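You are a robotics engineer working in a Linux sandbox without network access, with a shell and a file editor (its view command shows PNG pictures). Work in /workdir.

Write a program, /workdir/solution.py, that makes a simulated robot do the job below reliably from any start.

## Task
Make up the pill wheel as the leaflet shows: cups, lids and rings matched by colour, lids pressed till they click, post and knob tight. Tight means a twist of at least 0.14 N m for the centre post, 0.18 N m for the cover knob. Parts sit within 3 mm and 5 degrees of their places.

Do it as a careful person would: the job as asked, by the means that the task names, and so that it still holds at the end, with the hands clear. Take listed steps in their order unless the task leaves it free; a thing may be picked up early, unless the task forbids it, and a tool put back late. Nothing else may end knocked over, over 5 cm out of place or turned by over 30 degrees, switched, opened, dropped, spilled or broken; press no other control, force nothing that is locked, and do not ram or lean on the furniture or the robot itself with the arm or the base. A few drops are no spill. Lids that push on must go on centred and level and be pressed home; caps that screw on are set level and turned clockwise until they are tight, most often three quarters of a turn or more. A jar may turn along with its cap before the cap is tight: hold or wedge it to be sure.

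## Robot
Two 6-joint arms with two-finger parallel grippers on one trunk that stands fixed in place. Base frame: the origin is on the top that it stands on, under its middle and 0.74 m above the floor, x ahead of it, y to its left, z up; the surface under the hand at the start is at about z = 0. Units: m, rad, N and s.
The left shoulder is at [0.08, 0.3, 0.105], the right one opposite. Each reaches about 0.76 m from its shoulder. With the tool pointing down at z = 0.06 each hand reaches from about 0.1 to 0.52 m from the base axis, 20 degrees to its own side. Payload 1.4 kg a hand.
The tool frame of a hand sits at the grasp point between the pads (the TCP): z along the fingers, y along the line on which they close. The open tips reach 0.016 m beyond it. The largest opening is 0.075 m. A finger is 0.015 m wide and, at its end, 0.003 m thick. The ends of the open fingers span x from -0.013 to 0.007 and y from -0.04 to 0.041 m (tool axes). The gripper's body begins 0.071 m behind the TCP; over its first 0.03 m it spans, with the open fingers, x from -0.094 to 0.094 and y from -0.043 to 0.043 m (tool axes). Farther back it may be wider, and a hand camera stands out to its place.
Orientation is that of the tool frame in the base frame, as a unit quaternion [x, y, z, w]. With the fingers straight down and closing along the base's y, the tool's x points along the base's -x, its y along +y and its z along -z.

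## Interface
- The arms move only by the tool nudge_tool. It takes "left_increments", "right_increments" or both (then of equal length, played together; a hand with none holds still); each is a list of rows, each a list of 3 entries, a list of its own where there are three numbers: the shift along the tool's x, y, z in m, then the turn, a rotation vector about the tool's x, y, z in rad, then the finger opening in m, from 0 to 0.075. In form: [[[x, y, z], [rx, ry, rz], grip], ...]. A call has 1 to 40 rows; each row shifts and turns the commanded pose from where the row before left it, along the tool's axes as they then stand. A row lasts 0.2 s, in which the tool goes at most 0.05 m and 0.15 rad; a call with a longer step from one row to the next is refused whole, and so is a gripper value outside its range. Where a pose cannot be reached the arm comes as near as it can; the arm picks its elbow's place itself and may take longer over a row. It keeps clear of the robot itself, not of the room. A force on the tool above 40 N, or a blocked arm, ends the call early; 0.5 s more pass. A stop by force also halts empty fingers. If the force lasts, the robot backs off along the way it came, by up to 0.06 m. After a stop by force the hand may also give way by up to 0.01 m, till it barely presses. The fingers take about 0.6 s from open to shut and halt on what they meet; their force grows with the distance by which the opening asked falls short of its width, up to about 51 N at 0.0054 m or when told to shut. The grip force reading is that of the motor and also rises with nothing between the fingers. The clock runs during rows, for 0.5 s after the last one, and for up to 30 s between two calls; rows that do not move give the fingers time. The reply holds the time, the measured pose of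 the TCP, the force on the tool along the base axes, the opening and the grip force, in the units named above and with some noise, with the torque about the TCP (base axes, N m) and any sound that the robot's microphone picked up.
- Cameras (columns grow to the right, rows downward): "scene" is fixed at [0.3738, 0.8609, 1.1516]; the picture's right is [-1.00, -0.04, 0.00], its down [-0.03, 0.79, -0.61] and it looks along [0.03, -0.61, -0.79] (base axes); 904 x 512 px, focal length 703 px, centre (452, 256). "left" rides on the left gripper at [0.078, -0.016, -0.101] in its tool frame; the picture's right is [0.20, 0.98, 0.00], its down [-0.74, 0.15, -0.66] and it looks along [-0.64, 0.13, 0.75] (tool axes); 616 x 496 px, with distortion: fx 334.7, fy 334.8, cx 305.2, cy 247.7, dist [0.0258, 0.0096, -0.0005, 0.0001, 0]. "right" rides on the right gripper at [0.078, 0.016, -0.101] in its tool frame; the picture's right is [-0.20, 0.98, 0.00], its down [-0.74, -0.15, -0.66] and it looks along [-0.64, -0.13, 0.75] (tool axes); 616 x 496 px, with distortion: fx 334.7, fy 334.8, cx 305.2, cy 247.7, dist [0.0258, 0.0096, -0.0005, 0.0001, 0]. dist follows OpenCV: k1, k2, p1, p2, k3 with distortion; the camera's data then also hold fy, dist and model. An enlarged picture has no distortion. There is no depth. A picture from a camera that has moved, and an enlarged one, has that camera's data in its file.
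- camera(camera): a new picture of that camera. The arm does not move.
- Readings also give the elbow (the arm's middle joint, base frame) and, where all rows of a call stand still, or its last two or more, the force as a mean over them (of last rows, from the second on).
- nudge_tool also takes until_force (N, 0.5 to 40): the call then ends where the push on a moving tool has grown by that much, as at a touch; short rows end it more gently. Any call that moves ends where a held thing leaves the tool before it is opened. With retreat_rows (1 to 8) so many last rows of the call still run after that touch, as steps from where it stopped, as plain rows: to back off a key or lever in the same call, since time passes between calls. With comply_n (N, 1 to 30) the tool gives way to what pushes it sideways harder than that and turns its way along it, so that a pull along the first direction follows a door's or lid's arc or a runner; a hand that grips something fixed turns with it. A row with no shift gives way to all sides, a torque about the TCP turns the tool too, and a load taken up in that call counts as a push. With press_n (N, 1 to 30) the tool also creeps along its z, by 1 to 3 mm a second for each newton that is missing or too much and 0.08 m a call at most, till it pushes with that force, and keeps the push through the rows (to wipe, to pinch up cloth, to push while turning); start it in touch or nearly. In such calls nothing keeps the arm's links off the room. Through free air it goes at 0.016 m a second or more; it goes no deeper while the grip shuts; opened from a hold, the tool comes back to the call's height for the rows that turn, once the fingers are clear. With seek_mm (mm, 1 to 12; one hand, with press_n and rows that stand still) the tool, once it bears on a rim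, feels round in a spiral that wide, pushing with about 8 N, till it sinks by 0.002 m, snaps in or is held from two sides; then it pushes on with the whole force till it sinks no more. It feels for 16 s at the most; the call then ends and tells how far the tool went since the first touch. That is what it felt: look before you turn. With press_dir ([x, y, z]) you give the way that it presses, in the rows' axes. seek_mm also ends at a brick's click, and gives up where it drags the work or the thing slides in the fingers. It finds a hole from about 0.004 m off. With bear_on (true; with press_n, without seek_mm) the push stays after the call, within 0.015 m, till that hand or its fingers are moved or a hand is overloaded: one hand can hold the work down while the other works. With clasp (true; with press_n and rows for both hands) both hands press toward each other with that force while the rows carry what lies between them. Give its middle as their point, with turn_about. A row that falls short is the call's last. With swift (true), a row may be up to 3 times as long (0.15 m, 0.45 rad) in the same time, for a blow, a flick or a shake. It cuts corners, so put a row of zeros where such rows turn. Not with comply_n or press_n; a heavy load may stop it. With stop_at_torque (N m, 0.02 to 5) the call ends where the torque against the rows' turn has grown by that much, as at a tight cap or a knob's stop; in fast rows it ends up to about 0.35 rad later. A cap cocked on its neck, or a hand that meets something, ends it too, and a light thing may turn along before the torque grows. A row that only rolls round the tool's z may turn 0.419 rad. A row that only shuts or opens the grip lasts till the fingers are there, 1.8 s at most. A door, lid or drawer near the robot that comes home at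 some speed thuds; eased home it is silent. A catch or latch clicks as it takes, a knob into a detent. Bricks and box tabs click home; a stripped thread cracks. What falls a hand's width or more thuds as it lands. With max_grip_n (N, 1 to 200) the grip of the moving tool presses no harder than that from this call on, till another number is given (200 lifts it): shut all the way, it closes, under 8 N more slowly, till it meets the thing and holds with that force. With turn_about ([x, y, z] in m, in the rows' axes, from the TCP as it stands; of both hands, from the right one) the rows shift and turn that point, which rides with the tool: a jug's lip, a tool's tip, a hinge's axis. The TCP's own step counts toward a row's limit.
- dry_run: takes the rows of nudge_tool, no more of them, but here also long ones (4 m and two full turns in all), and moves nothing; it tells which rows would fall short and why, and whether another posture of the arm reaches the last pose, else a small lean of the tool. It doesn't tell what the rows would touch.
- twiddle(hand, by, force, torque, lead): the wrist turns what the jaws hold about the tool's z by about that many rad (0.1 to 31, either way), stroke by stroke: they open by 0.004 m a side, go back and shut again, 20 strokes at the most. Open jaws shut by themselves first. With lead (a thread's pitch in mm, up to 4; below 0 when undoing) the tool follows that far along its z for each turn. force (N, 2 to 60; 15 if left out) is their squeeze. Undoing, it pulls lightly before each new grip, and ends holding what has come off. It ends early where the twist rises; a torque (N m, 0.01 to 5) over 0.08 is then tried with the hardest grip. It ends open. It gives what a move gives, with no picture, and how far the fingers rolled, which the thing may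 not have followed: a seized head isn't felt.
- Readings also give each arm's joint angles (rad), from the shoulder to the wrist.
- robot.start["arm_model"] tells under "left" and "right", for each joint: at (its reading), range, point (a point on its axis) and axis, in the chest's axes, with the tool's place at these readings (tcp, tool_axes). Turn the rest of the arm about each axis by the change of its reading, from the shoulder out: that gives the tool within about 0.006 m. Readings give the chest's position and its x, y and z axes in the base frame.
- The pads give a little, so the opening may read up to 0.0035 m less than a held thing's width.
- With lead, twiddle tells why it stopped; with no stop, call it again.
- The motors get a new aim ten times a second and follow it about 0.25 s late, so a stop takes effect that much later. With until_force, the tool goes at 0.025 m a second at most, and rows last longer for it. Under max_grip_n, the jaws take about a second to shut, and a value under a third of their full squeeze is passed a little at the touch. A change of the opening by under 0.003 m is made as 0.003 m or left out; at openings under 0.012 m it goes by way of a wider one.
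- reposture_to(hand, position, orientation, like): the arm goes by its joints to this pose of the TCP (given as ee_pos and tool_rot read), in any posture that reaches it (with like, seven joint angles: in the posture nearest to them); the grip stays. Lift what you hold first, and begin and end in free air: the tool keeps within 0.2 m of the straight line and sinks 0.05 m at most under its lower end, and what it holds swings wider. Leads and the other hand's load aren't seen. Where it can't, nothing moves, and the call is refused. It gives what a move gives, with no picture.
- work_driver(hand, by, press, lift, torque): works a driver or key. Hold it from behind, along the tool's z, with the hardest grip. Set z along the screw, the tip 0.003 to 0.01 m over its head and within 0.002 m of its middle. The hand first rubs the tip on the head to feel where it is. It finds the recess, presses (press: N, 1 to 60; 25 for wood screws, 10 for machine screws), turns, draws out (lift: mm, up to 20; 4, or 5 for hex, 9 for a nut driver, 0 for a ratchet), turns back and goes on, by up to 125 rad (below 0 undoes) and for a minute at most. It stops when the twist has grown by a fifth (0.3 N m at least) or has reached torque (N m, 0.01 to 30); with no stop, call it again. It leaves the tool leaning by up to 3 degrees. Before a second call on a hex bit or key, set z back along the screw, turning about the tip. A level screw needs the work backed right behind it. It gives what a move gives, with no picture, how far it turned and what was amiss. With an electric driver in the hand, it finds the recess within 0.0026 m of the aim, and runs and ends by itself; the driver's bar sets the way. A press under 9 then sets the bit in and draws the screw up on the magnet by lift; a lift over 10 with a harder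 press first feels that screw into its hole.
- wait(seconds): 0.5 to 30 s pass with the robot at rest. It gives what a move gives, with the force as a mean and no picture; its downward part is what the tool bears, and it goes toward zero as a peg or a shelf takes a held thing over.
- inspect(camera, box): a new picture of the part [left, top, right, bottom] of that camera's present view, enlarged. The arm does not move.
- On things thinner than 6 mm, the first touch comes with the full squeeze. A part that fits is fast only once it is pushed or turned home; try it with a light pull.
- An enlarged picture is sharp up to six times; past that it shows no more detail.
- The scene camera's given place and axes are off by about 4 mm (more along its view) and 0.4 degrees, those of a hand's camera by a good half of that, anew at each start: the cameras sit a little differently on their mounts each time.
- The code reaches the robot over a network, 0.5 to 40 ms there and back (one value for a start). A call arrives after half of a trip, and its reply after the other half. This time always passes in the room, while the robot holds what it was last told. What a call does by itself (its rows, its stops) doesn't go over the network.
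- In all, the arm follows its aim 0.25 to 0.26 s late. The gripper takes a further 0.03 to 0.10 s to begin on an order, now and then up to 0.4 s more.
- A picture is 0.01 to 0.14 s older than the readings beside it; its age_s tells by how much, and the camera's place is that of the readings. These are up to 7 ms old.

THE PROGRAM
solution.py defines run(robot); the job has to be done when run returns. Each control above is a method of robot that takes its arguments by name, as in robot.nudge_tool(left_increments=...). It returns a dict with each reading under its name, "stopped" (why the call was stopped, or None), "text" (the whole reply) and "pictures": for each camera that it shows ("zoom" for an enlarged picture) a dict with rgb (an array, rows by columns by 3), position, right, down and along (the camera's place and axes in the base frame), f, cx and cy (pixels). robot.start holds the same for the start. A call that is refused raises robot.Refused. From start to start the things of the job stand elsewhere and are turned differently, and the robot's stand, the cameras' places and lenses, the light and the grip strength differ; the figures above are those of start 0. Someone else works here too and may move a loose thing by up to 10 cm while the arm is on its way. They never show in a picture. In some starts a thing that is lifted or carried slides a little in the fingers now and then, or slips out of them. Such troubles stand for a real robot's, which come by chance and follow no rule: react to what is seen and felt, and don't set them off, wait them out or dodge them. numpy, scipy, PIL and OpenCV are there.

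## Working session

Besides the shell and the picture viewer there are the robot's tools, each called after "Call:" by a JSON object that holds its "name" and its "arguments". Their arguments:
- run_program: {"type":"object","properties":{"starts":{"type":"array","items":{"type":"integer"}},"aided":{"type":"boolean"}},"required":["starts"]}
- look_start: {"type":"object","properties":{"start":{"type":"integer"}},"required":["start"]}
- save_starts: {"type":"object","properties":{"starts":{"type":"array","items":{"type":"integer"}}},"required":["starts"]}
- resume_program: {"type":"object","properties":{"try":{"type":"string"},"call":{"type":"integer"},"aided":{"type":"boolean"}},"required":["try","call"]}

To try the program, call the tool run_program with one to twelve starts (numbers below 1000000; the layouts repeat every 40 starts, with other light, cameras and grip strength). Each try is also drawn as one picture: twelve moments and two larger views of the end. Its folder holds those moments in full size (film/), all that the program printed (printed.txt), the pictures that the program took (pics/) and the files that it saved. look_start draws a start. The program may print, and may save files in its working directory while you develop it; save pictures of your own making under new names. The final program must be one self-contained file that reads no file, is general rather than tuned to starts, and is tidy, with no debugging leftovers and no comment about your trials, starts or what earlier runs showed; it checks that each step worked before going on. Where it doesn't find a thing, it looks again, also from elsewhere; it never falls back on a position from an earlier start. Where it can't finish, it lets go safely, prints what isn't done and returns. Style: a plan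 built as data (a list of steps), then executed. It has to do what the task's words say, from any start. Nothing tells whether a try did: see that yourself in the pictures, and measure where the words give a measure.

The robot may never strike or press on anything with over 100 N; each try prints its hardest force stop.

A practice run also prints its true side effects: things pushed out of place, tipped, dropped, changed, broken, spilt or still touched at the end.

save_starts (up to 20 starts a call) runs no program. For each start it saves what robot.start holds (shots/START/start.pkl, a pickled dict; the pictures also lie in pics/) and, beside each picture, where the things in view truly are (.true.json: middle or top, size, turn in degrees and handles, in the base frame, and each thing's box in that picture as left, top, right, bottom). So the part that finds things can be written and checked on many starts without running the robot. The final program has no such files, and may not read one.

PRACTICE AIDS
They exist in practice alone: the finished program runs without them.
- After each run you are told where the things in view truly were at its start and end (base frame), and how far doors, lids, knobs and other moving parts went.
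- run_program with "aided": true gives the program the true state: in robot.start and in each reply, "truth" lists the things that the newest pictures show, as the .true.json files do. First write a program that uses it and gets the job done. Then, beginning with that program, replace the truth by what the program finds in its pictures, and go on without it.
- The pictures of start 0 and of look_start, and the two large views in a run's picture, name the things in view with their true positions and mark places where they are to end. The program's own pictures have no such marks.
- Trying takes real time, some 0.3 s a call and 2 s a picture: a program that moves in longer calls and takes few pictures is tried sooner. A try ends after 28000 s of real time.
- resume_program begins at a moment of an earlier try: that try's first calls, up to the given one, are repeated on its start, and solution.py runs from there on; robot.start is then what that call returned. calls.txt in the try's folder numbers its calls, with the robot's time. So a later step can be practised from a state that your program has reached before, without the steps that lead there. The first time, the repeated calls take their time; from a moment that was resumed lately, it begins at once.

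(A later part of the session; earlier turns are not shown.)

View /workdir/runs/063_start5028/film.png

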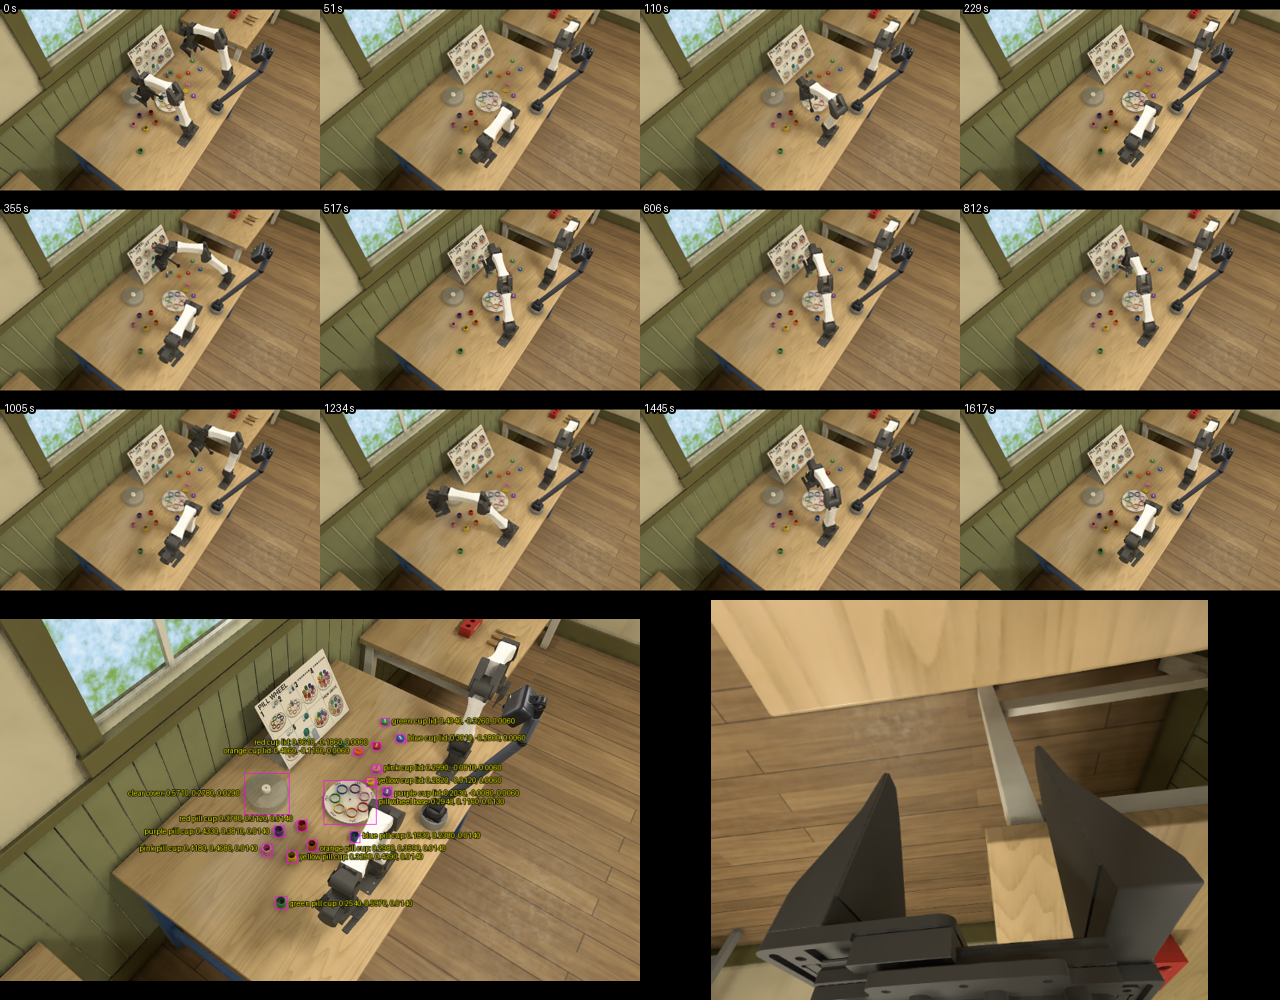

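View /workdir/view/a.png

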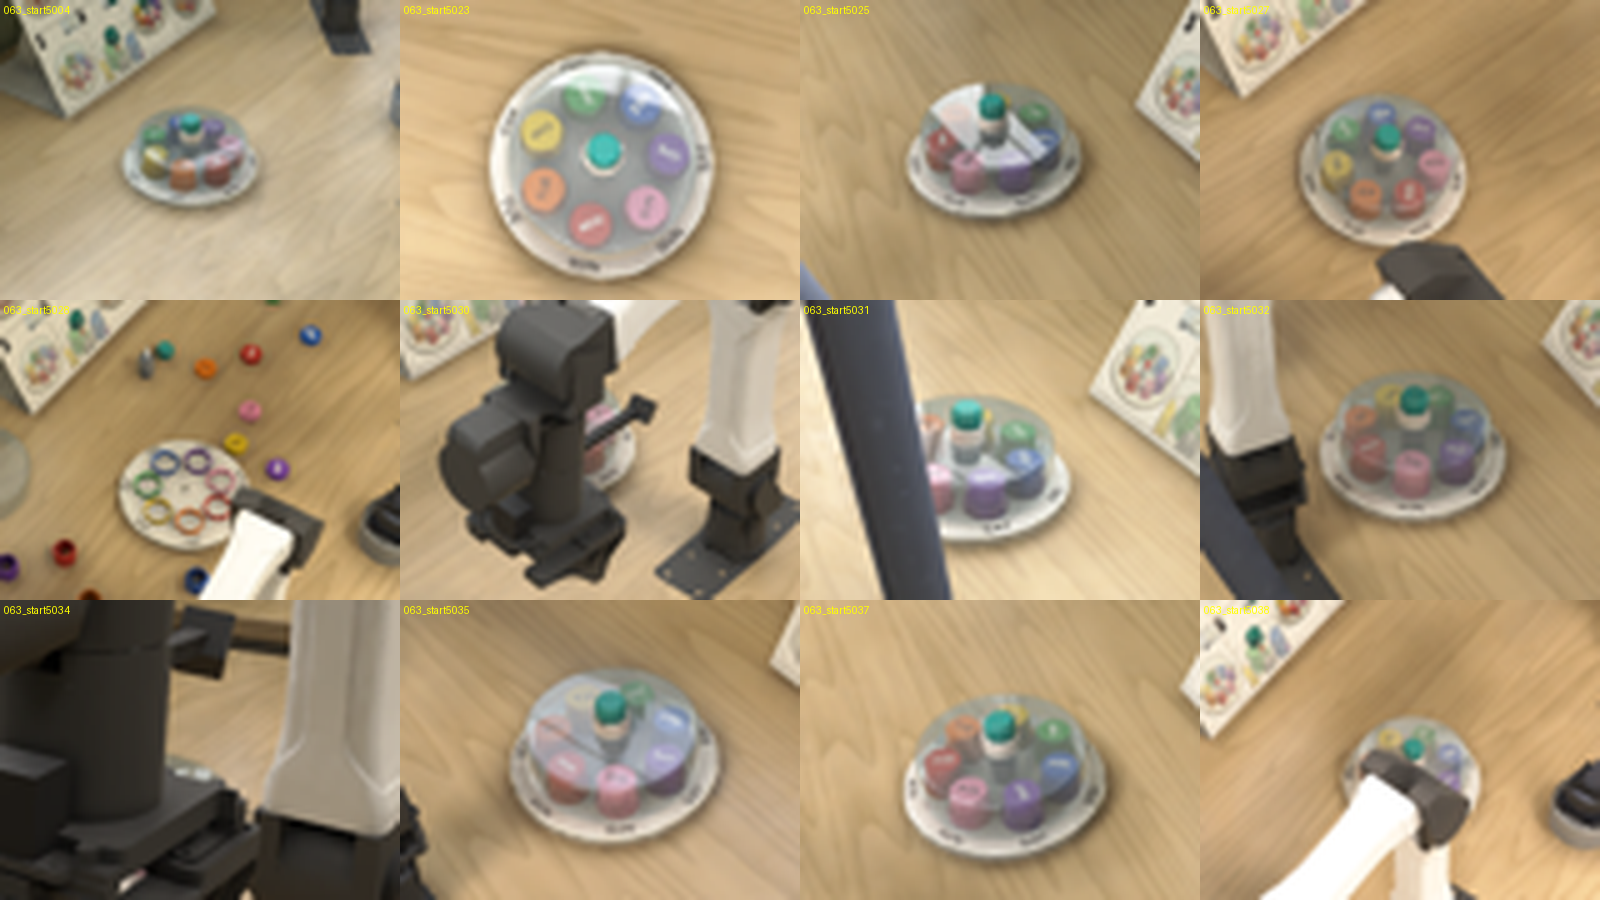

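```bash
cd /workdir && cat dev/ms.py; cat dev/trace.py; cat dev/res.sh; sed -n 1,5p runs/063_start5028/calls.txt | cut -c1-200; awk '{print $1,$2,$3,$4,$5}' runs/063_start5028/calls.txt | cut -c1-60 | sed -n 40,200p | tr '\n' ';' | cut -c1-7000
```

```text
import sys; sys.path.insert(0,'/workdir/dev')
from sh import *
ims=[]
for a in sys.argv[2:]:
    run,_,cs=a.partition(':'); P=pics(run+'/' if False else run)
    for c in cs.split(','):
        lo,_,hi=c.partition('-')
        for n in sorted(P):
            if int(lo.rstrip('z'))<=n<=int((hi or lo).rstrip('z')) and (not c.endswith('z') or 'zoom' in P[n]):
                im=np.array(Image.open(P[n]).convert('RGB')); k=616/im.shape[1]; im=cv2.resize(im,None,fx=k,fy=k,interpolation=cv2.INTER_AREA)[:496]
                im=np.vstack([im,np.zeros((496-len(im),616,3),np.uint8)]); cv2.putText(im,f"{run[9:]}:{n}",(8,28),0,0.9,(255,0,0),2); ims.append(im)
cols=int(sys.argv[1]); ims+=[ims[0]*0]*(-len(ims)%cols)
S=np.vstack([np.hstack(ims[i:i+cols]) for i in range(0,len(ims),cols)])
if S.shape[1]>1400: k=1400/S.shape[1]; S=cv2.resize(S,None,fx=k,fy=k,interpolation=cv2.INTER_AREA)
Image.fromarray(S).save('/workdir/view/a.png')
import time as _time, traceback
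import builtins
_LOG=open('trace.txt','w')
def print(*a,**k):
    builtins.print(*a,file=_LOG,flush=True)
    if len(a)==1 and not str(a[0]).startswith(('[',' ')) or 'MOVED' in str(a[1:2]) or a[0]=='cpu': builtins.print(*a)
SPY=TABLE=None; HELD=set()
_tinit=Table.__init__
def _ti(self,robot):
    global TABLE
    _tinit(self,robot); TABLE=self
Table.__init__=_ti
def _stamp():
    return f"[{SPY.n:4d} {SPY.t:6.1f}s]"
class Spy:
    def __init__(s,robot): s._r=robot; s.start=robot.start; s.n=0; s.t=0; s.Refused=robot.Refused; soak(robot.start)
    def __getattr__(s,name):
        f=getattr(s._r,name)
        def call(**k):
            s.n+=1; r=f(**k)
            for t in r.get('truth',[]):
                o=TRUTH.get(t['name']); held=TABLE is not None and any(a.load is not None and tname(a.load)==t['name'] for a in TABLE.arms)
                if held: HELD.add(t['name'])
                elif t['name'] in HELD: HELD.discard(t['name'])
                elif o and t['name']!='pill wheel base' and 'dolly' not in t['name'] and np.linalg.norm(np.subtract(o['centre'],t['centre']))>0.02 and t['centre'][2]<0.035: print(_stamp(),'   MOVED',t['name'],o['centre'],t['centre'],o['yaw'],t['yaw'],t['tilt'])
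                elif o and t['name']=='pill wheel base' and np.linalg.norm(np.subtract(o['centre'],t['centre']))>0.02: print(_stamp(),'   MOVED',t['name'],o['centre'],t['centre'])
            soak(r); s.t=r.get('time_s',s.t)
            if r.get('stopped'): print(_stamp(),'   stopped:',r['stopped'])
            for l in r.get('text','').split('\n'):
                if not l.startswith(('left_','right_','chest','time_s','left joints','right joints','stopped')) and name not in('camera','inspect','dry_run') and l: print(_stamp(),'   ',l[:200])
            return r
        return call
def _fmt(a):
    if isinstance(a,Arm): return a.side
    if isinstance(a,Thing): return str(a)
    if isinstance(a,Pose): return f"P{a.p*1000}t{np.degrees(a.tilt):.0f}"
    if isinstance(a,(Table,Camera)) or callable(a): return ''
    if isinstance(a,tuple): return '('+' '.join(_fmt(x) for x in a)+')'
    if isinstance(a,(float,np.floating)): return f"{a:.4f}"
    return str(a)
_depth=0
def _wrap(name,after=None,quiet=False):
    f=globals()[name]
    def g(*a,**k):
        global _depth
        if not quiet: print(_stamp(),' '*_depth+name,*[x for x in map(_fmt,a) if x])
        _depth+=1
        try: r=f(*a,**k)
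        finally: _depth-=1
        if after:
            try: after(r,*a)
            except Exception as e: print(_stamp(),'trace error',name,repr(e))
        return r
    g.__name__=name; globals()[name]=g
def _off(thing):
    t=TRUTH.get(tname(thing))
    if t is None or thing.pose is None: return f"{thing}: {'None' if thing.pose is None else thing.pose.p*1000} truth {t and t['centre']}"
    c=np.array(t['centre']); mid=thing.pose@(UP*BULK[thing.kind][-1][2]/2)
    return f"{thing}: off {(mid-c)*1000} tilt {np.degrees(thing.pose.tilt):.0f}/{t['tilt']}"
def _say(*a): print(_stamp(),' '*_depth+'  ->',*a)
def _report(r,table,*a):
    w=TRUTH.get('pill wheel base')
    _say('wheel',table.wheel and (table.wheel.p*1000,round(np.degrees(bearing(table.wheel.R[:,0])))),w and (w['centre'],w['yaw']-90),'leaflet',table.leaflet and (table.leaflet.p*1000,round(np.degrees(bearing(table.leaflet.R[:,0])))))
    for t in table.things: print('      ',_off(t))
_wrap('look_round',_report); _wrap('find_all',lambda r,table,*a:(_say('missing',table.missing())))
_wrap('calibrate',lambda r,table,arm,*a:_say(arm.errors*1000,arm.mount_shift*1000))
_wrap('solve_errors',lambda r,arm,rec:_say('scatter %.2f'%(r*1000),len(rec[-1][1])),True)
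_wrap('examine',lambda r,table,th:_say(_off(th),np.degrees(bearing(th.pose.R[:,2])),TRUTH.get(tname(th),{}).get('yaw')))
_wrap('take',lambda r,table,arm,th,way:_say(_off(th),'open',arm.opening,'seen',arm.hold_as_seen is not None and (arm.hold_as_seen.p-arm.hold.p)*1000))
_wrap('set_down',lambda r,table,arm,att:None)
_wrap('let_go',lambda r,arm,l:None,True)
_wrap('set_on')
_wrap('touch',lambda r,table,yaw,aside:_say('touch',table.left.load,np.array(aside)*1000,'at',table.left.pose.R.T@((table.left.pose@table.left.hold).p-table.wheel@table.seat(table.left.load))*[1000,1000,-1000]),True)
_wrap('passable',lambda r,table,arm,goal,*a:None if r else _say('barred',arm.side,goal.p*1000,round(np.degrees(bearing(-goal.R[:,0]))),round(180-np.degrees(goal.tilt))),True)
_press=Arm.press
def _p(self,force,*a):
    p=self.pose; _press(self,force,*a)
    if force>10: _say('press',force,'moved',(p.inverse()@self.pose).p*1000,'F',self.reply['left_contact_force'],'yaw',round(np.degrees(bearing(-p.R[:,0]))))
Arm.press=_p
_wrap('check_hold',lambda r,arm:None if r else _say('hold bad'),True)
_wrap('track_wheel',lambda r,table,arm:None if r else _say('track failed'),True)
_wrap('height_on_axis',lambda r,table,th:_say('height',r and round(r*1000,1),'truth',[TRUTH.get(tname(th),{}).get(k) for k in('foot_top_z','tilt')]),True)
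for _n in ('refind_wheel','search','recover','press_home','screw_tight'): _wrap(_n)
_wrap('place',lambda r,table,th:checkpoint(SPY,table,str(th).replace(' ','_')))
_pin=pinpoint
def pinpoint(view,thing,guess,hidden_by=()):
    pose,share=_pin(view,thing,guess,hidden_by)
    if __import__('sys')._getframe(1).f_code.co_name=='take':
        top=SHAPES[thing.kind][-1][1]
        inner=view.project(pose@rims(((0.004,top),(0.007,top),(0.01,top)))); rim=view.project(pose@rims(((0.0142,top),)))
        _say('pin',thing,'shift',(pose.p-guess.p)*1000,'share %.2f'%share,'hollow %.2f'%(np.median(sample(view.val,inner))/np.median(sample(view.val,rim))))
    return pose,share
_move=Arm.move; ERR=[]
def _m(self,goal,*a,**o):
    r=_move(self,goal,*a,**o); ERR.append(np.round((self.pose.inverse()@goal).p*1000).astype(int).tolist()); return r
Arm.move=_m
_lower=lower_onto
def lower_onto(arm,thing,goal):
    ERR.clear()
    try: _lower(arm,thing,goal)
    finally: _say('lower gap %.0f res %.2f'%((arm.gap-thing.width)*500,arm.reserve(goal)),str(ERR).replace(' ',''))
_follow=Arm.follow
def _f(self,path,**o):
    z=self.pose.p[2]; r=_follow(self,path,**o)
    if 'stop_at_torque' in o: _say('stroke z %.1f -> %.1f'%((z-TABLE.wheel.p[2])*1000,(self.pose.p[2]-TABLE.wheel.p[2])*1000),'off %.1f'%(span(self.pose.p,TABLE.wheel.p)*1000),'wheel %.1f'%np.degrees(bearing(TABLE.wheel.R[:,0])),self.reply['left_ft_torque'][2],self.reply['left_contact_force'],self.opening,r)
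    return r
Arm.follow=_f
FITS=[]; _fit=fit; _vinit=View.__init__
def _vi(self,*a):
    _vinit(self,*a); self.n=SPY.n if SPY else 0; self.g=a[1:]
View.__init__=_vi
def fit(view,solids,guess,slack,sway,hidden_by=()):
    r=_fit(view,solids,guess,slack,sway,hidden_by); fr=__import__('sys')._getframe(1); who=[]
    while fr is not None and len(who)<4:
        if fr.f_code.co_name not in('g','<genexpr>','<lambda>') and fr.f_code.co_name not in who: who.append(fr.f_code.co_name)
        fr=fr.f_back
    FITS.append(dict(n=view.n,who=who,share=float(r[1]),cam=pose_out(view.pose),gains=view.g,guess=pose_out(guess),pose=pose_out(r[0]),slack=slack,sway=sway,hidden=list(hidden_by),solids=[(p,SOL.setdefault(q.tobytes(),q)) for p,q in solids]))
    return r
SOL={}
_run=run
def run(robot):
    global SPY
    SPY=Spy(robot); t0=_time.process_time()
    try: _run(SPY)
    except Exception: traceback.print_exc(file=__import__('sys').stdout)
    pickle.dump(FITS,open('fits.pkl','wb'))
    print('cpu',round(_time.process_time()-t0),'calls',SPY.n,'time',SPY.t)
#!/bin/bash
# usage: res.sh checkpoint-file dev-file...
cd /workdir; ck=$1; shift; (cat src/*.py dev/aid.py; echo "CK=$(cat $ck)"; cat "$@") > solution.py; python -m py_compile solution.py
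1 0.2 s camera
2 2.4 s nudge_tool
3 3.1 s dry_run
4 8.8 s nudge_tool
5 10.7 s nudge_tool
40 61.1 s inspect ;41 66.5 s inspect ;42 68.7 s nudge_tool ;43 68.7 s dry_run ;44 68.8 s dry_run ;45 73.9 s nudge_tool ;46 73.9 s camera ;47 74.2 s dry_run ;48 74.2 s dry_run ;49 76.2 s nudge_tool ;50 76.2 s camera ;51 76.5 s dry_run ;52 76.5 s dry_run ;53 78.5 s nudge_tool ;54 78.5 s camera ;55 78.8 s dry_run ;56 78.8 s dry_run ;57 81.2 s nudge_tool ;58 81.2 s camera ;59 81.5 s dry_run ;60 81.6 s dry_run ;61 85.5 s nudge_tool ;62 85.6 s camera ;63 85.9 s dry_run ;64 86.0 s dry_run ;65 90.1 s nudge_tool ;66 90.1 s camera ;67 90.7 s dry_run ;68 90.7 s dry_run ;69 94.7 s nudge_tool ;70 94.7 s camera ;71 95.2 s dry_run ;72 95.3 s dry_run ;73 98.6 s nudge_tool ;74 98.6 s camera ;75 100.1 s nudge_tool ;76 100.2 s camera ;77 100.3 s inspect ;78 105.0 s inspect ;79 110.5 s inspect ;80 116.3 s inspect ;81 122.3 s inspect ;82 124.3 s nudge_tool ;83 124.4 s dry_run ;84 124.4 s dry_run ;85 127.0 s nudge_tool ;86 127.0 s camera ;87 127.4 s dry_run ;88 127.4 s dry_run ;89 132.4 s nudge_tool ;90 132.4 s camera ;91 132.8 s dry_run ;92 132.8 s dry_run ;93 135.1 s nudge_tool ;94 135.2 s camera ;95 135.6 s dry_run ;96 135.6 s dry_run ;97 137.6 s nudge_tool ;98 137.6 s camera ;99 138.0 s dry_run ;100 138.0 s dry_run ;101 140.2 s nudge_tool ;102 140.2 s camera ;103 140.6 s dry_run ;104 140.6 s dry_run ;105 144.4 s nudge_tool ;106 144.4 s camera ;107 144.8 s camera ;108 144.9 s inspect ;109 150.4 s inspect ;110 156.0 s inspect ;111 161.2 s inspect ;112 167.8 s nudge_tool ;113 167.9 s dry_run ;114 172.4 s nudge_tool ;115 172.5 s dry_run ;116 172.5 s dry_run ;117 177.7 s nudge_tool ;118 177.7 s camera ;119 178.0 s dry_run ;120 178.0 s dry_run ;121 180.0 s nudge_tool ;122 180.0 s camera ;123 180.2 s dry_run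 ;124 180.2 s dry_run ;125 182.2 s nudge_tool ;126 182.2 s camera ;127 182.4 s dry_run ;128 182.5 s dry_run ;129 184.8 s nudge_tool ;130 184.8 s camera ;131 185.1 s dry_run ;132 185.1 s dry_run ;133 189.5 s nudge_tool ;134 189.5 s camera ;135 189.8 s dry_run ;136 189.9 s dry_run ;137 193.8 s nudge_tool ;138 193.9 s camera ;139 194.1 s dry_run ;140 194.2 s dry_run ;141 196.5 s nudge_tool ;142 196.5 s camera ;143 196.9 s dry_run ;144 196.9 s dry_run ;145 198.8 s nudge_tool ;146 198.9 s camera ;147 199.2 s dry_run ;148 199.3 s dry_run ;149 201.2 s nudge_tool ;150 201.2 s camera ;151 201.6 s dry_run ;152 201.6 s dry_run ;153 205.3 s nudge_tool ;154 205.4 s camera ;155 205.7 s camera ;156 205.8 s inspect ;157 210.2 s inspect ;158 214.6 s inspect ;159 218.7 s inspect ;160 223.7 s dry_run ;161 229.4 s nudge_tool ;162 229.5 s camera ;163 229.6 s inspect ;164 233.7 s inspect ;165 237.9 s inspect ;166 242.2 s inspect ;167 248.4 s dry_run ;168 248.5 s dry_run ;169 253.2 s nudge_tool ;170 253.2 s camera ;171 253.4 s inspect ;172 258.8 s inspect ;173 264.5 s inspect ;174 269.8 s inspect ;175 275.3 s inspect ;176 275.8 s inspect ;177 276.2 s inspect ;178 276.6 s inspect ;179 277.0 s inspect ;180 277.4 s inspect ;181 277.9 s inspect ;182 278.2 s inspect ;183 278.5 s dry_run ;184 278.6 s dry_run ;185 280.5 s nudge_tool ;186 280.5 s camera ;187 280.6 s inspect ;188 286.1 s inspect ;189 291.8 s inspect ;190 297.1 s inspect ;191 302.8 s inspect ;192 302.9 s inspect ;193 303.1 s inspect ;194 303.8 s inspect ;195 304.1 s inspect ;196 304.2 s camera ;197 304.3 s inspect ;198 304.5 s inspect ;199 304.6 s inspect ;200 304.8 s inspect ;
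```

```bash
cd /workdir && cat dev/mock.py dev/aid.py dev/x_rest.py; python dev/ms.py 4 063_start5028:46,50,54,58,62,66,70,74,86,90,94,98,102,106,118,122
```

```text
import sys,time,io,contextlib
import glob,json,pickle
exec(''.join(open(f).read() for f in sorted(glob.glob('/workdir/src/*.py'))))
np.set_printoptions(precision=2,suppress=True,linewidth=170)
LAY=pickle.load(open('/workdir/dev/layouts.pkl','rb'))
class R:
    Refused=RuntimeError
    def dry_run(s,**k): STATE['dry']=STATE.get('dry',0)+1; assert 0<len(list(k.values())[0])<=40; return {'text':''}
    def __init__(s,n): s.start=pickle.load(open(f'/workdir/shots/{n}/start.pkl','rb'))
LOG=[]; STATE={}
def play(self,rows,**o):
    table=STATE['table']; room=Room(table,self,right_now=True) if len(rows)>6 and STATE.get('go') else None
    for sh,rv,g in rows:
        self.reading=self.reading@Pose(turn(rv),np.array(sh))
        if self.reserve(self.pose)<0.005: STATE['limit']=STATE.get('limit',0)+1
        if room is not None:
            c=room.at(self.pose,self.gap,None if self.load is None else self.hold@self.load.shell); STATE['clear']=min(STATE.get('clear',1),c)
        if self.load is not None and self.load.kind=='cup': STATE['tilt']=max(STATE.get('tilt',0),(self.pose@self.hold).tilt)
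    STATE['rows']=STATE.get('rows',0)+len(rows); self.opening=self.gap
    return 'stop_at_torque' in o
Arm.play=play; Arm.grips=lambda s,t:True; Arm.look=lambda s,*a,**k:None
def press(self,force,depth=0.012,**o):
    t=self.load; self.clicked|=force>10
    if t is not None:
        P=self.pose@self.hold; table=STATE['table']
        z=(table.wheel@table.seat(t))[2]+(ENTRY if span(P.p,table.wheel@table.seat(t))>0.004 else REST)[t.kind] if span(P.p,table.wheel.p)<0.08 else (0 if P.tilt<0.4 else t.width/2)
        self.reading=self.reading.shifted(UP*(z-P.p[2]))
Arm.press=press
pinpoint=lambda v,t,g,h=():(g,1.0); seen_in_hand=lambda a:None; track_wheel=lambda t,a:True; examine=lambda t,h:None; survey=lambda t,e:None
find_leaflet=lambda *a:None; height_on_axis=lambda table,t:STATE.get('h',0.0); check_seat=lambda *a:None
_take=take
def take(table,arm,thing,way):
    r=Room(table,arm,thing,thing.pose); g=grasp_pose(thing,thing.pose,*way)
    LOG.append(f"{thing.paint[:3]}{thing.kind[:3]}:{arm.side[0]}{np.degrees(way[1]):.0f}/{r.at(g,thing.width+2*LEEWAY)*1000:.0f}"); _take(table,arm,thing,way)
_go=go
def go(table,arm,goal):
    STATE['go']=True
    try: _go(table,arm,goal)
    finally: STATE['go']=False
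def build(n,seed=None):
    L=LAY[n]; table=Table(R(n)); STATE.clear(); STATE['table']=table; LOG.clear()
    table.wheel=standing(*L['wheel']); table.leaflet=standing(*L['leaflet'])
    for t in table.things:
        p,a=L[str(t)]; t.pose=standing(p) if a is None else lying(t,p,a); table.ground.append(list(p[:2]))
    for a in table.arms: a.calibrated=True
    return table
def shove(table,rng,which):
    for _ in range(200):
        d=rng.uniform(0.05,0.1)*heading(rng.uniform(0,7)); t=None if which=='wheel' else which
        p=(table.wheel.p if t is None else t.middle)+d; rad=0.1 if t is None else t.radius
        w=table.wheel
        if t is None: table.wheel=None
        P=table.pillars(without=t); table.wheel=w
        if (np.linalg.norm(P[:,:2]-p[:2],axis=1)-P[:,2]).min()>rad+0.01 and table.gap_to_leaflet(np.array([[p[0],p[1],0,rad]]))>0.01 and span(p,table.left.root)<0.75:
            if t is None: table.wheel=w.shifted(d)
            else: t.pose=t.pose.shifted(d)
            return d
def one(arg):
    n,mode=arg; t0=time.time(); table=build(n); rng=np.random.default_rng(n+1000*len(mode)); out=io.StringIO()
    if mode.startswith('wheel'): shove(table,rng,'wheel')
    with contextlib.redirect_stdout(out):
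        try:
            table.scene.look=lambda:None; look_round(table,None); LOG.append('start:x0/%.0f'%(STATE['clear']*1000))
            undone=carry_out(table,assembly(table))
        except Trouble as e: print('EXC',e); undone=[1]
    msgs=sorted(set(l for l in out.getvalue().split('\n') if l and 'height' not in l))
    hard=[l for l in LOG if int(l.split('/')[1])<9 or abs(int(l.split(':')[1][1:].split('/')[0]))>45]
    return f"{n:2d} {'FAIL' if undone else 'ok  '} r={span(table.wheel.p,table.left.root):.2f} takes={len(LOG)} rows={STATE['rows']} dry={STATE.get('dry')} clear={STATE.get('clear',1)*1000:.0f} tilt={np.degrees(STATE.get('tilt',0)):.0f} lim={STATE.get('limit',0)} {time.time()-t0:.0f}s {' '.join(hard)} {msgs or ''}"
if __name__=='__main__':
    from multiprocessing import Pool
    mode=sys.argv[1]; ns=[int(a) for a in sys.argv[2:]] or range(40)
    with Pool(2) as p:
        for l in p.imap(one,[(n,mode) for n in ns]): print(l,flush=True)
import pickle
np.set_printoptions(precision=2,suppress=True,linewidth=170)
TRUTH={}
def soak(r):
    for t in r.get('truth',[]): TRUTH[t['name']]=t
    return r
def tname(t): return {'cup':t.paint+' pill cup','lid':t.paint+' cup lid','post':'centre post','cover':'clear cover','knob':'cover knob'}[t.kind]
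def tpose(thing):
    t=TRUTH[tname(thing)]; c=np.array(t['centre'],float)
    if thing.kind=='post' and c[2]<0.02:
        a=heading(np.radians(t['yaw'])); print('post truth',t); return None
    c[2]=t['foot_top_z'][0]; return standing(c)
def truth_table(robot,table):
    soak(robot.start); soak(robot.camera(camera='scene'))
    for th in table.things:
        if tname(th) in TRUTH: th.pose=tpose(th)
    table.ground+=[th.pose.p[:2].tolist() for th in table.things if th.pose is not None]
    t=TRUTH['pill wheel base']; table.wheel=standing([*t['centre'][:2],0],np.radians(t['yaw']-90))
    table.leaflet=standing(table.wheel@np.array([-0.22,0.13,0])if False else table.wheel.p+0.23*heading(np.radians(t['yaw']+90))+0.13*heading(np.radians(t['yaw'])),np.radians(t['yaw']-90))
def show(arm,tag=''):
    r=arm.reply; h=arm.side; P=arm.pose
    extra=[l for l in r['text'].split('\n') if not l.startswith(('left_','right_','chest','time_s','left joints','right joints','stopped'))]
    print(f"{tag:14s} t={r['time_s']} p={P.p*1000} tilt={np.degrees(Pose(P.R@FINGERS_DOWN,P.p).tilt):.1f} yaw={np.degrees(bearing(-P.R[:,0])):.0f} F={r[h+'_contact_force']} T={r[h+'_ft_torque']} o={r[h+'_opening']} g={r[h+'_grip_force']}",r['stopped'] or '',extra or '')
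class Spy:
    def __init__(s,robot): s._r=robot; s.start=robot.start; s.n=0
    def __getattr__(s,name):
        f=getattr(s._r,name)
        def call(**k):
            s.n+=1; return soak(f(**k))
        return call
def pose_out(p): return None if p is None else (p.R.tolist(),p.p.tolist())
def pose_in(p): return None if p is None else Pose(np.array(p[0]),np.array(p[1]))
def checkpoint(robot,table,tag):
    st=dict(n=robot.n,ground=[list(map(float,g)) for g in table.ground],wheel=pose_out(table.wheel),leaflet=pose_out(table.leaflet),things=[(pose_out(t.pose),t.fitted) for t in table.things],
      arms=[dict(errors=a.errors.tolist(),cal=a.calibrated,gap=float(a.gap),load=None if a.load is None else table.things.index(a.load),hold=pose_out(a.hold),mount=pose_out(a.mount),shift=a.mount_shift.tolist()) for a in table.arms])
    open(f'ck_{tag}.txt','w').write(repr(st))
def restore(robot,st):
    robot.start=dict(robot.wait(seconds=0.5)); robot.start['pictures']={n:robot.camera(camera=n)['pictures'][n] for n in('scene','left','right')}
    robot.n+=st['n']
    table=Table(robot); table.wheel=pose_in(st['wheel']); table.leaflet=pose_in(st['leaflet'])
    for t,(p,f) in zip(table.things,st['things']): t.pose=pose_in(p); t.fitted=f
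    table.ground=st.get('ground') or table.ground+[th.pose.p[:2].tolist() for th in table.things if th.pose is not None]
    for a,d in zip(table.arms,st['arms']):
        a.errors=np.array(d['errors']); a.calibrated=d['cal']; a.gap=d['gap']; a.load=None if d['load'] is None else table.things[d['load']]; a.hold=pose_in(d['hold']); a.mount=pose_in(d['mount']); a.mount_shift=np.array(d['shift'])
    return table
def tshow(*names):
    for n in names:
        t=TRUTH.get(n); print('   truth',n,t and (t['centre'],t['yaw'],t['tilt'],t['foot_top_z'],{k:v for k,v in t.items() if k not in('name','centre','size','yaw','tilt','foot_top_z','box')}))
def _run(robot):
    table=restore(robot,CK)
    plan=[s for s in assembly(table) if not s[1].fitted]
    for a in table.arms: a.gap=0.05
    print([a[2] for a in carry_out(table,plan[:STEPS]+[(withdraw,table.left,'away')])])
```

View /workdir/view/a.png

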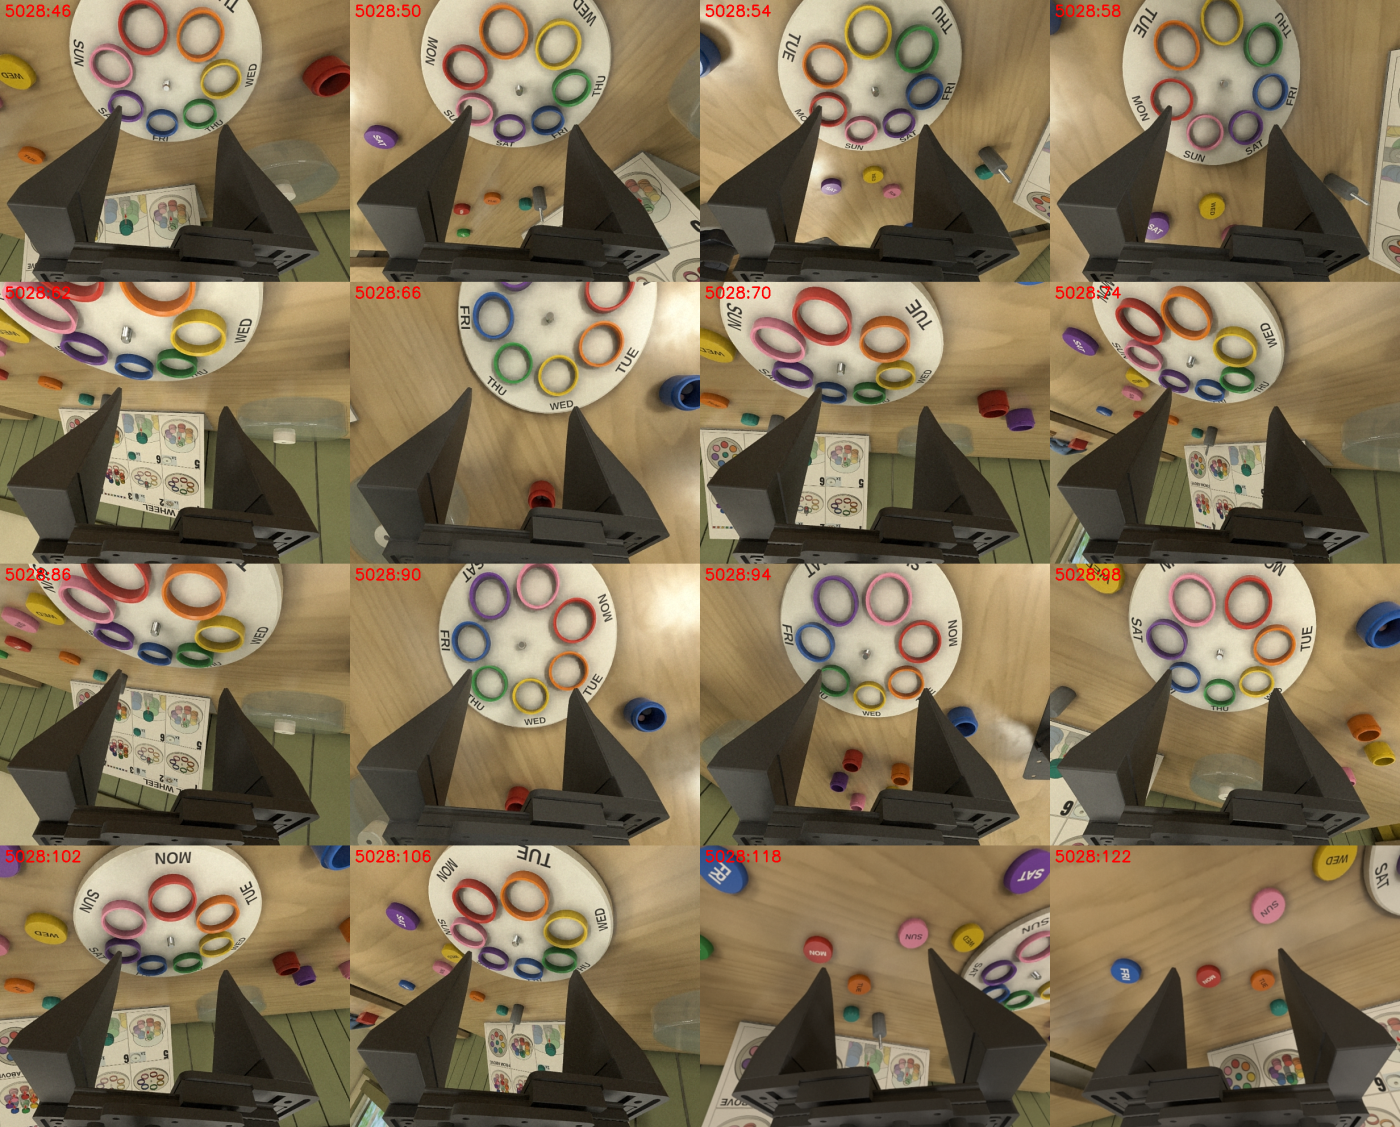

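```bash
cd /workdir && grep -h "MOVED" runs/0[3-6]*/trace.txt | cut -c1-130 | head -40; sed -n '/^def fit/,/^def match/p' src/b_view.py
```

```text
[ 807  903.1s]    MOVED pink cup lid [0.295, -0.042, 0.006] [0.356, -0.06, 0.006] -40.0 -31.0 0
[ 276  185.8s]    MOVED centre post [0.481, 0.034, 0.013] [0.52, 0.093, 0.013] -107.0 141.0 90
[ 462  530.0s]    MOVED red pill cup [0.621, 0.115, 0.014] [0.556, 0.087, 0.014] -140.0 -141.0 0
[ 463  531.2s]    MOVED red pill cup [0.556, 0.087, 0.014] [0.529, 0.075, 0.014] -141.0 -144.0 0
[ 635  663.8s]    MOVED yellow cup lid [0.339, -0.077, 0.006] [0.4, -0.018, 0.006] 142.0 143.0 0
[ 276  253.8s]    MOVED centre post [0.547, 0.034, 0.013] [0.378, -0.009, 0.034] -117.0 137.0 0
[ 369  450.2s]    MOVED orange pill cup [0.551, 0.295, 0.014] [0.524, 0.386, 0.014] -42.0 -39.0 0
[ 313  376.2s]    MOVED blue pill cup [0.329, 0.309, 0.014] [0.281, 0.344, 0.014] -168.0 -168.0 0
[ 315  382.9s]    MOVED blue pill cup [0.281, 0.344, 0.014] [0.254, 0.364, 0.014] -168.0 -168.0 0
[ 226  221.1s]    MOVED pink cup lid [0.383, -0.06, 0.006] [0.434, -0.019, 0.006] -58.0 -63.0 0
[ 526  645.2s]    MOVED yellow pill cup [0.428, 0.545, 0.014] [0.44, 0.614, 0.014] -155.0 -155.0 0
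[ 254  248.8s]    MOVED centre post [0.283, -0.068, 0.013] [0.22, -0.036, 0.013] -10.0 -59.0 90
[ 321  447.8s]    MOVED pink pill cup [0.526, 0.259, 0.014] [0.553, 0.215, 0.014] 150.0 148.0 0
[ 323  453.4s]    MOVED pink pill cup [0.556, 0.211, 0.014] [0.569, 0.189, 0.014] 147.0 147.0 0
[ 182  233.4s]    MOVED centre post [0.371, -0.058, 0.013] [0.366, -0.041, 0.034] -67.0 -72.0 0
[ 863 1002.7s]    MOVED clear cover [0.585, 0.49, 0.029] [0.591, 0.422, 0.029] 109.0 108.0 0
[ 130   97.8s]    MOVED dolly peg [0.174, -0.931, 0.008] [0.174, -0.991, 0.008] -94.0 -89.0 90
[ 131  109.5s]    MOVED dolly peg [0.174, -0.991, 0.008] [0.174, -0.931, 0.008] -89.0 -94.0 90
[ 445  517.4s]    MOVED red pill cup [0.273, 0.512, 0.014] [0.287, 0.568, 0.014] 15.0 14.0 0
[ 164  202.2s]    MOVED purple cup lid [0.186, 0.153, 0.006] [0.236, 0.187, 0.006] -28.0 -38.0 0
[ 164  197.8s]    MOVED orange cup lid [0.239, -0.141, 0.006] [0.188, -0.2, 0.006] -82.0 -83.0 0
[1254 1628.5s]    MOVED pill wheel base [0.429, 0.097, 0.013] [0.408, 0.095, 0.013]
[1254 1628.5s]    MOVED red pill cup [0.405, 0.15, 0.028] [0.38, 0.146, 0.028] -171.0 -166.0 0
[1254 1628.5s]    MOVED orange pill cup [0.455, 0.149, 0.028] [0.429, 0.149, 0.028] -38.0 -33.0 0
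[1254 1628.5s]    MOVED yellow pill cup [0.486, 0.109, 0.028] [0.464, 0.112, 0.028] -12.0 -7.0 0
[1254 1628.5s]    MOVED pink pill cup [0.373, 0.111, 0.028] [0.351, 0.104, 0.028] -159.0 -154.0 0
[ 501  609.1s]    MOVED purple pill cup [0.573, 0.247, 0.014] [0.607, 0.316, 0.014] 29.0 28.0 0
[  14   21.1s]    MOVED dolly peg [0.124, -0.941, 0.008] [0.124, -0.881, 0.008] -89.0 -94.0 90
[  15   21.1s]    MOVED dolly peg [0.124, -0.881, 0.008] [0.124, -0.941, 0.008] -94.0 -89.0 90
[  16   21.1s]    MOVED dolly peg [0.124, -0.941, 0.008] [0.124, -0.881, 0.008] -89.0 -94.0 90
[  17   21.1s]    MOVED dolly peg [0.124, -0.941, 0.008] [0.124, -0.881, 0.008] -89.0 -94.0 90
[  18   21.1s]    MOVED dolly peg [0.124, -0.941, 0.008] [0.124, -0.881, 0.008] -89.0 -94.0 90
[  19   21.1s]    MOVED dolly peg [0.124, -0.941, 0.008] [0.124, -0.881, 0.008] -89.0 -94.0 90
[  20   21.1s]    MOVED dolly peg [0.124, -0.941, 0.008] [0.124, -0.881, 0.008] -89.0 -94.0 90
[  21   21.1s]    MOVED dolly peg [0.124, -0.941, 0.008] [0.124, -0.881, 0.008] -89.0 -94.0 90
[  22   21.1s]    MOVED dolly peg [0.124, -0.941, 0.008] [0.124, -0.881, 0.008] -89.0 -94.0 90
[  23   21.1s]    MOVED dolly peg [0.124, -0.941, 0.008] [0.124, -0.881, 0.008] -89.0 -94.0 90
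[  24   21.1s]    MOVED dolly peg [0.124, -0.941, 0.008] [0.124, -0.881, 0.008] -89.0 -94.0 90
[  25   21.1s]    MOVED dolly peg [0.124, -0.941, 0.008] [0.124, -0.881, 0.008] -89.0 -94.0 90
[  26   21.1s]    MOVED dolly peg [0.124, -0.941, 0.008] [0.124, -0.881, 0.008] -89.0 -94.0 90
def fit(view, solids, guess, slack, sway, hidden_by=()):
    """Pulls the outlines of painted solids onto the picture's edges.

    slack (m) and sway (rad) say how far off the guess may be; hidden_by lists pixel
    polygons where no edge is to be taken. Returns the pose and the share of the
    outline in view that lies on an edge.
    """
    middle = np.mean([points.mean(0) for _, points in solids], 0)
    pose, share = guess, 0.0
    widest = max(3.0, min(40.0, np.max(slack) * view.scale(guess @ middle)))
    looseness = np.concatenate([np.broadcast_to(slack, 3), np.broadcast_to(sway, 3)])
    for reach in (widest, 0.6 * widest + 1, 0.25 * widest + 2, 3.0, 2.5):
        shapes = [(paint, silhouette(view, pose, points)[1]) for paint, points in solids]
        found, in_picture, in_all = [], 0, 0
        for index, (paint, points) in enumerate(solids):
            spots, pixels, normals = outline(view, pose, points)
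            covers = [s for i, (p, s) in enumerate(shapes) if p == paint and i != index] + list(hidden_by)
            free = np.array([all(cv2.pointPolygonTest(c, tuple(map(float, u)), True) < -3 for c in covers) for u in pixels])
            offsets = edge_offsets(view, paint, pixels, normals, reach)
            good = free & np.isfinite(offsets)
            in_picture += np.sum(free & ((pixels > 8) & (pixels < view.size - 8)).all(1) & (sample(view.gripper, pixels + 4 * normals) < 0.5))
            in_all += np.sum(free)
            found.append((spots[good], (pixels + normals * offsets[:, None])[good], normals[good]))
        spots, edges, normals = (np.concatenate(column) for column in zip(*found))
        if len(spots) < 12:
            return guess, 0.0
        for _ in range(4):
            world, pivot = pose @ spots, pose @ middle
            miss = ((view.project(world) - edges) * normals).sum(1)
            pull = np.stack([((view.project(world + 1e-5 * axis) - edges) * normals).sum(1) - miss for axis in np.eye(3)], 1) / 1e-5
            slopes = np.hstack([pull, np.cross(world - pivot, pull)])
            weights = 1 / (1 + (miss / (0.3 * reach)) ** 2) / max(4.0, 0.1 * reach ** 2)
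            moved = np.concatenate([pivot - guess @ middle, turn_vector(pose.R @ guess.R.T)])
            normal = slopes.T @ (slopes * weights[:, None]) + np.diag(looseness ** -2.0)
            step = -np.linalg.solve(normal, slopes.T @ (weights * miss) + moved * looseness ** -2.0)
            R = turn(step[3:]) @ pose.R
            pose = Pose(R, pivot + step[:3] - R @ middle)
        share = np.sum(np.abs(miss) < 1.0 + 0.00025 * view.scale(pivot)) / max(in_picture, 0.75 * in_all / len(solids) ** 0.5)
    return pose, share


def match(view, paint, points, guess, slack):
```

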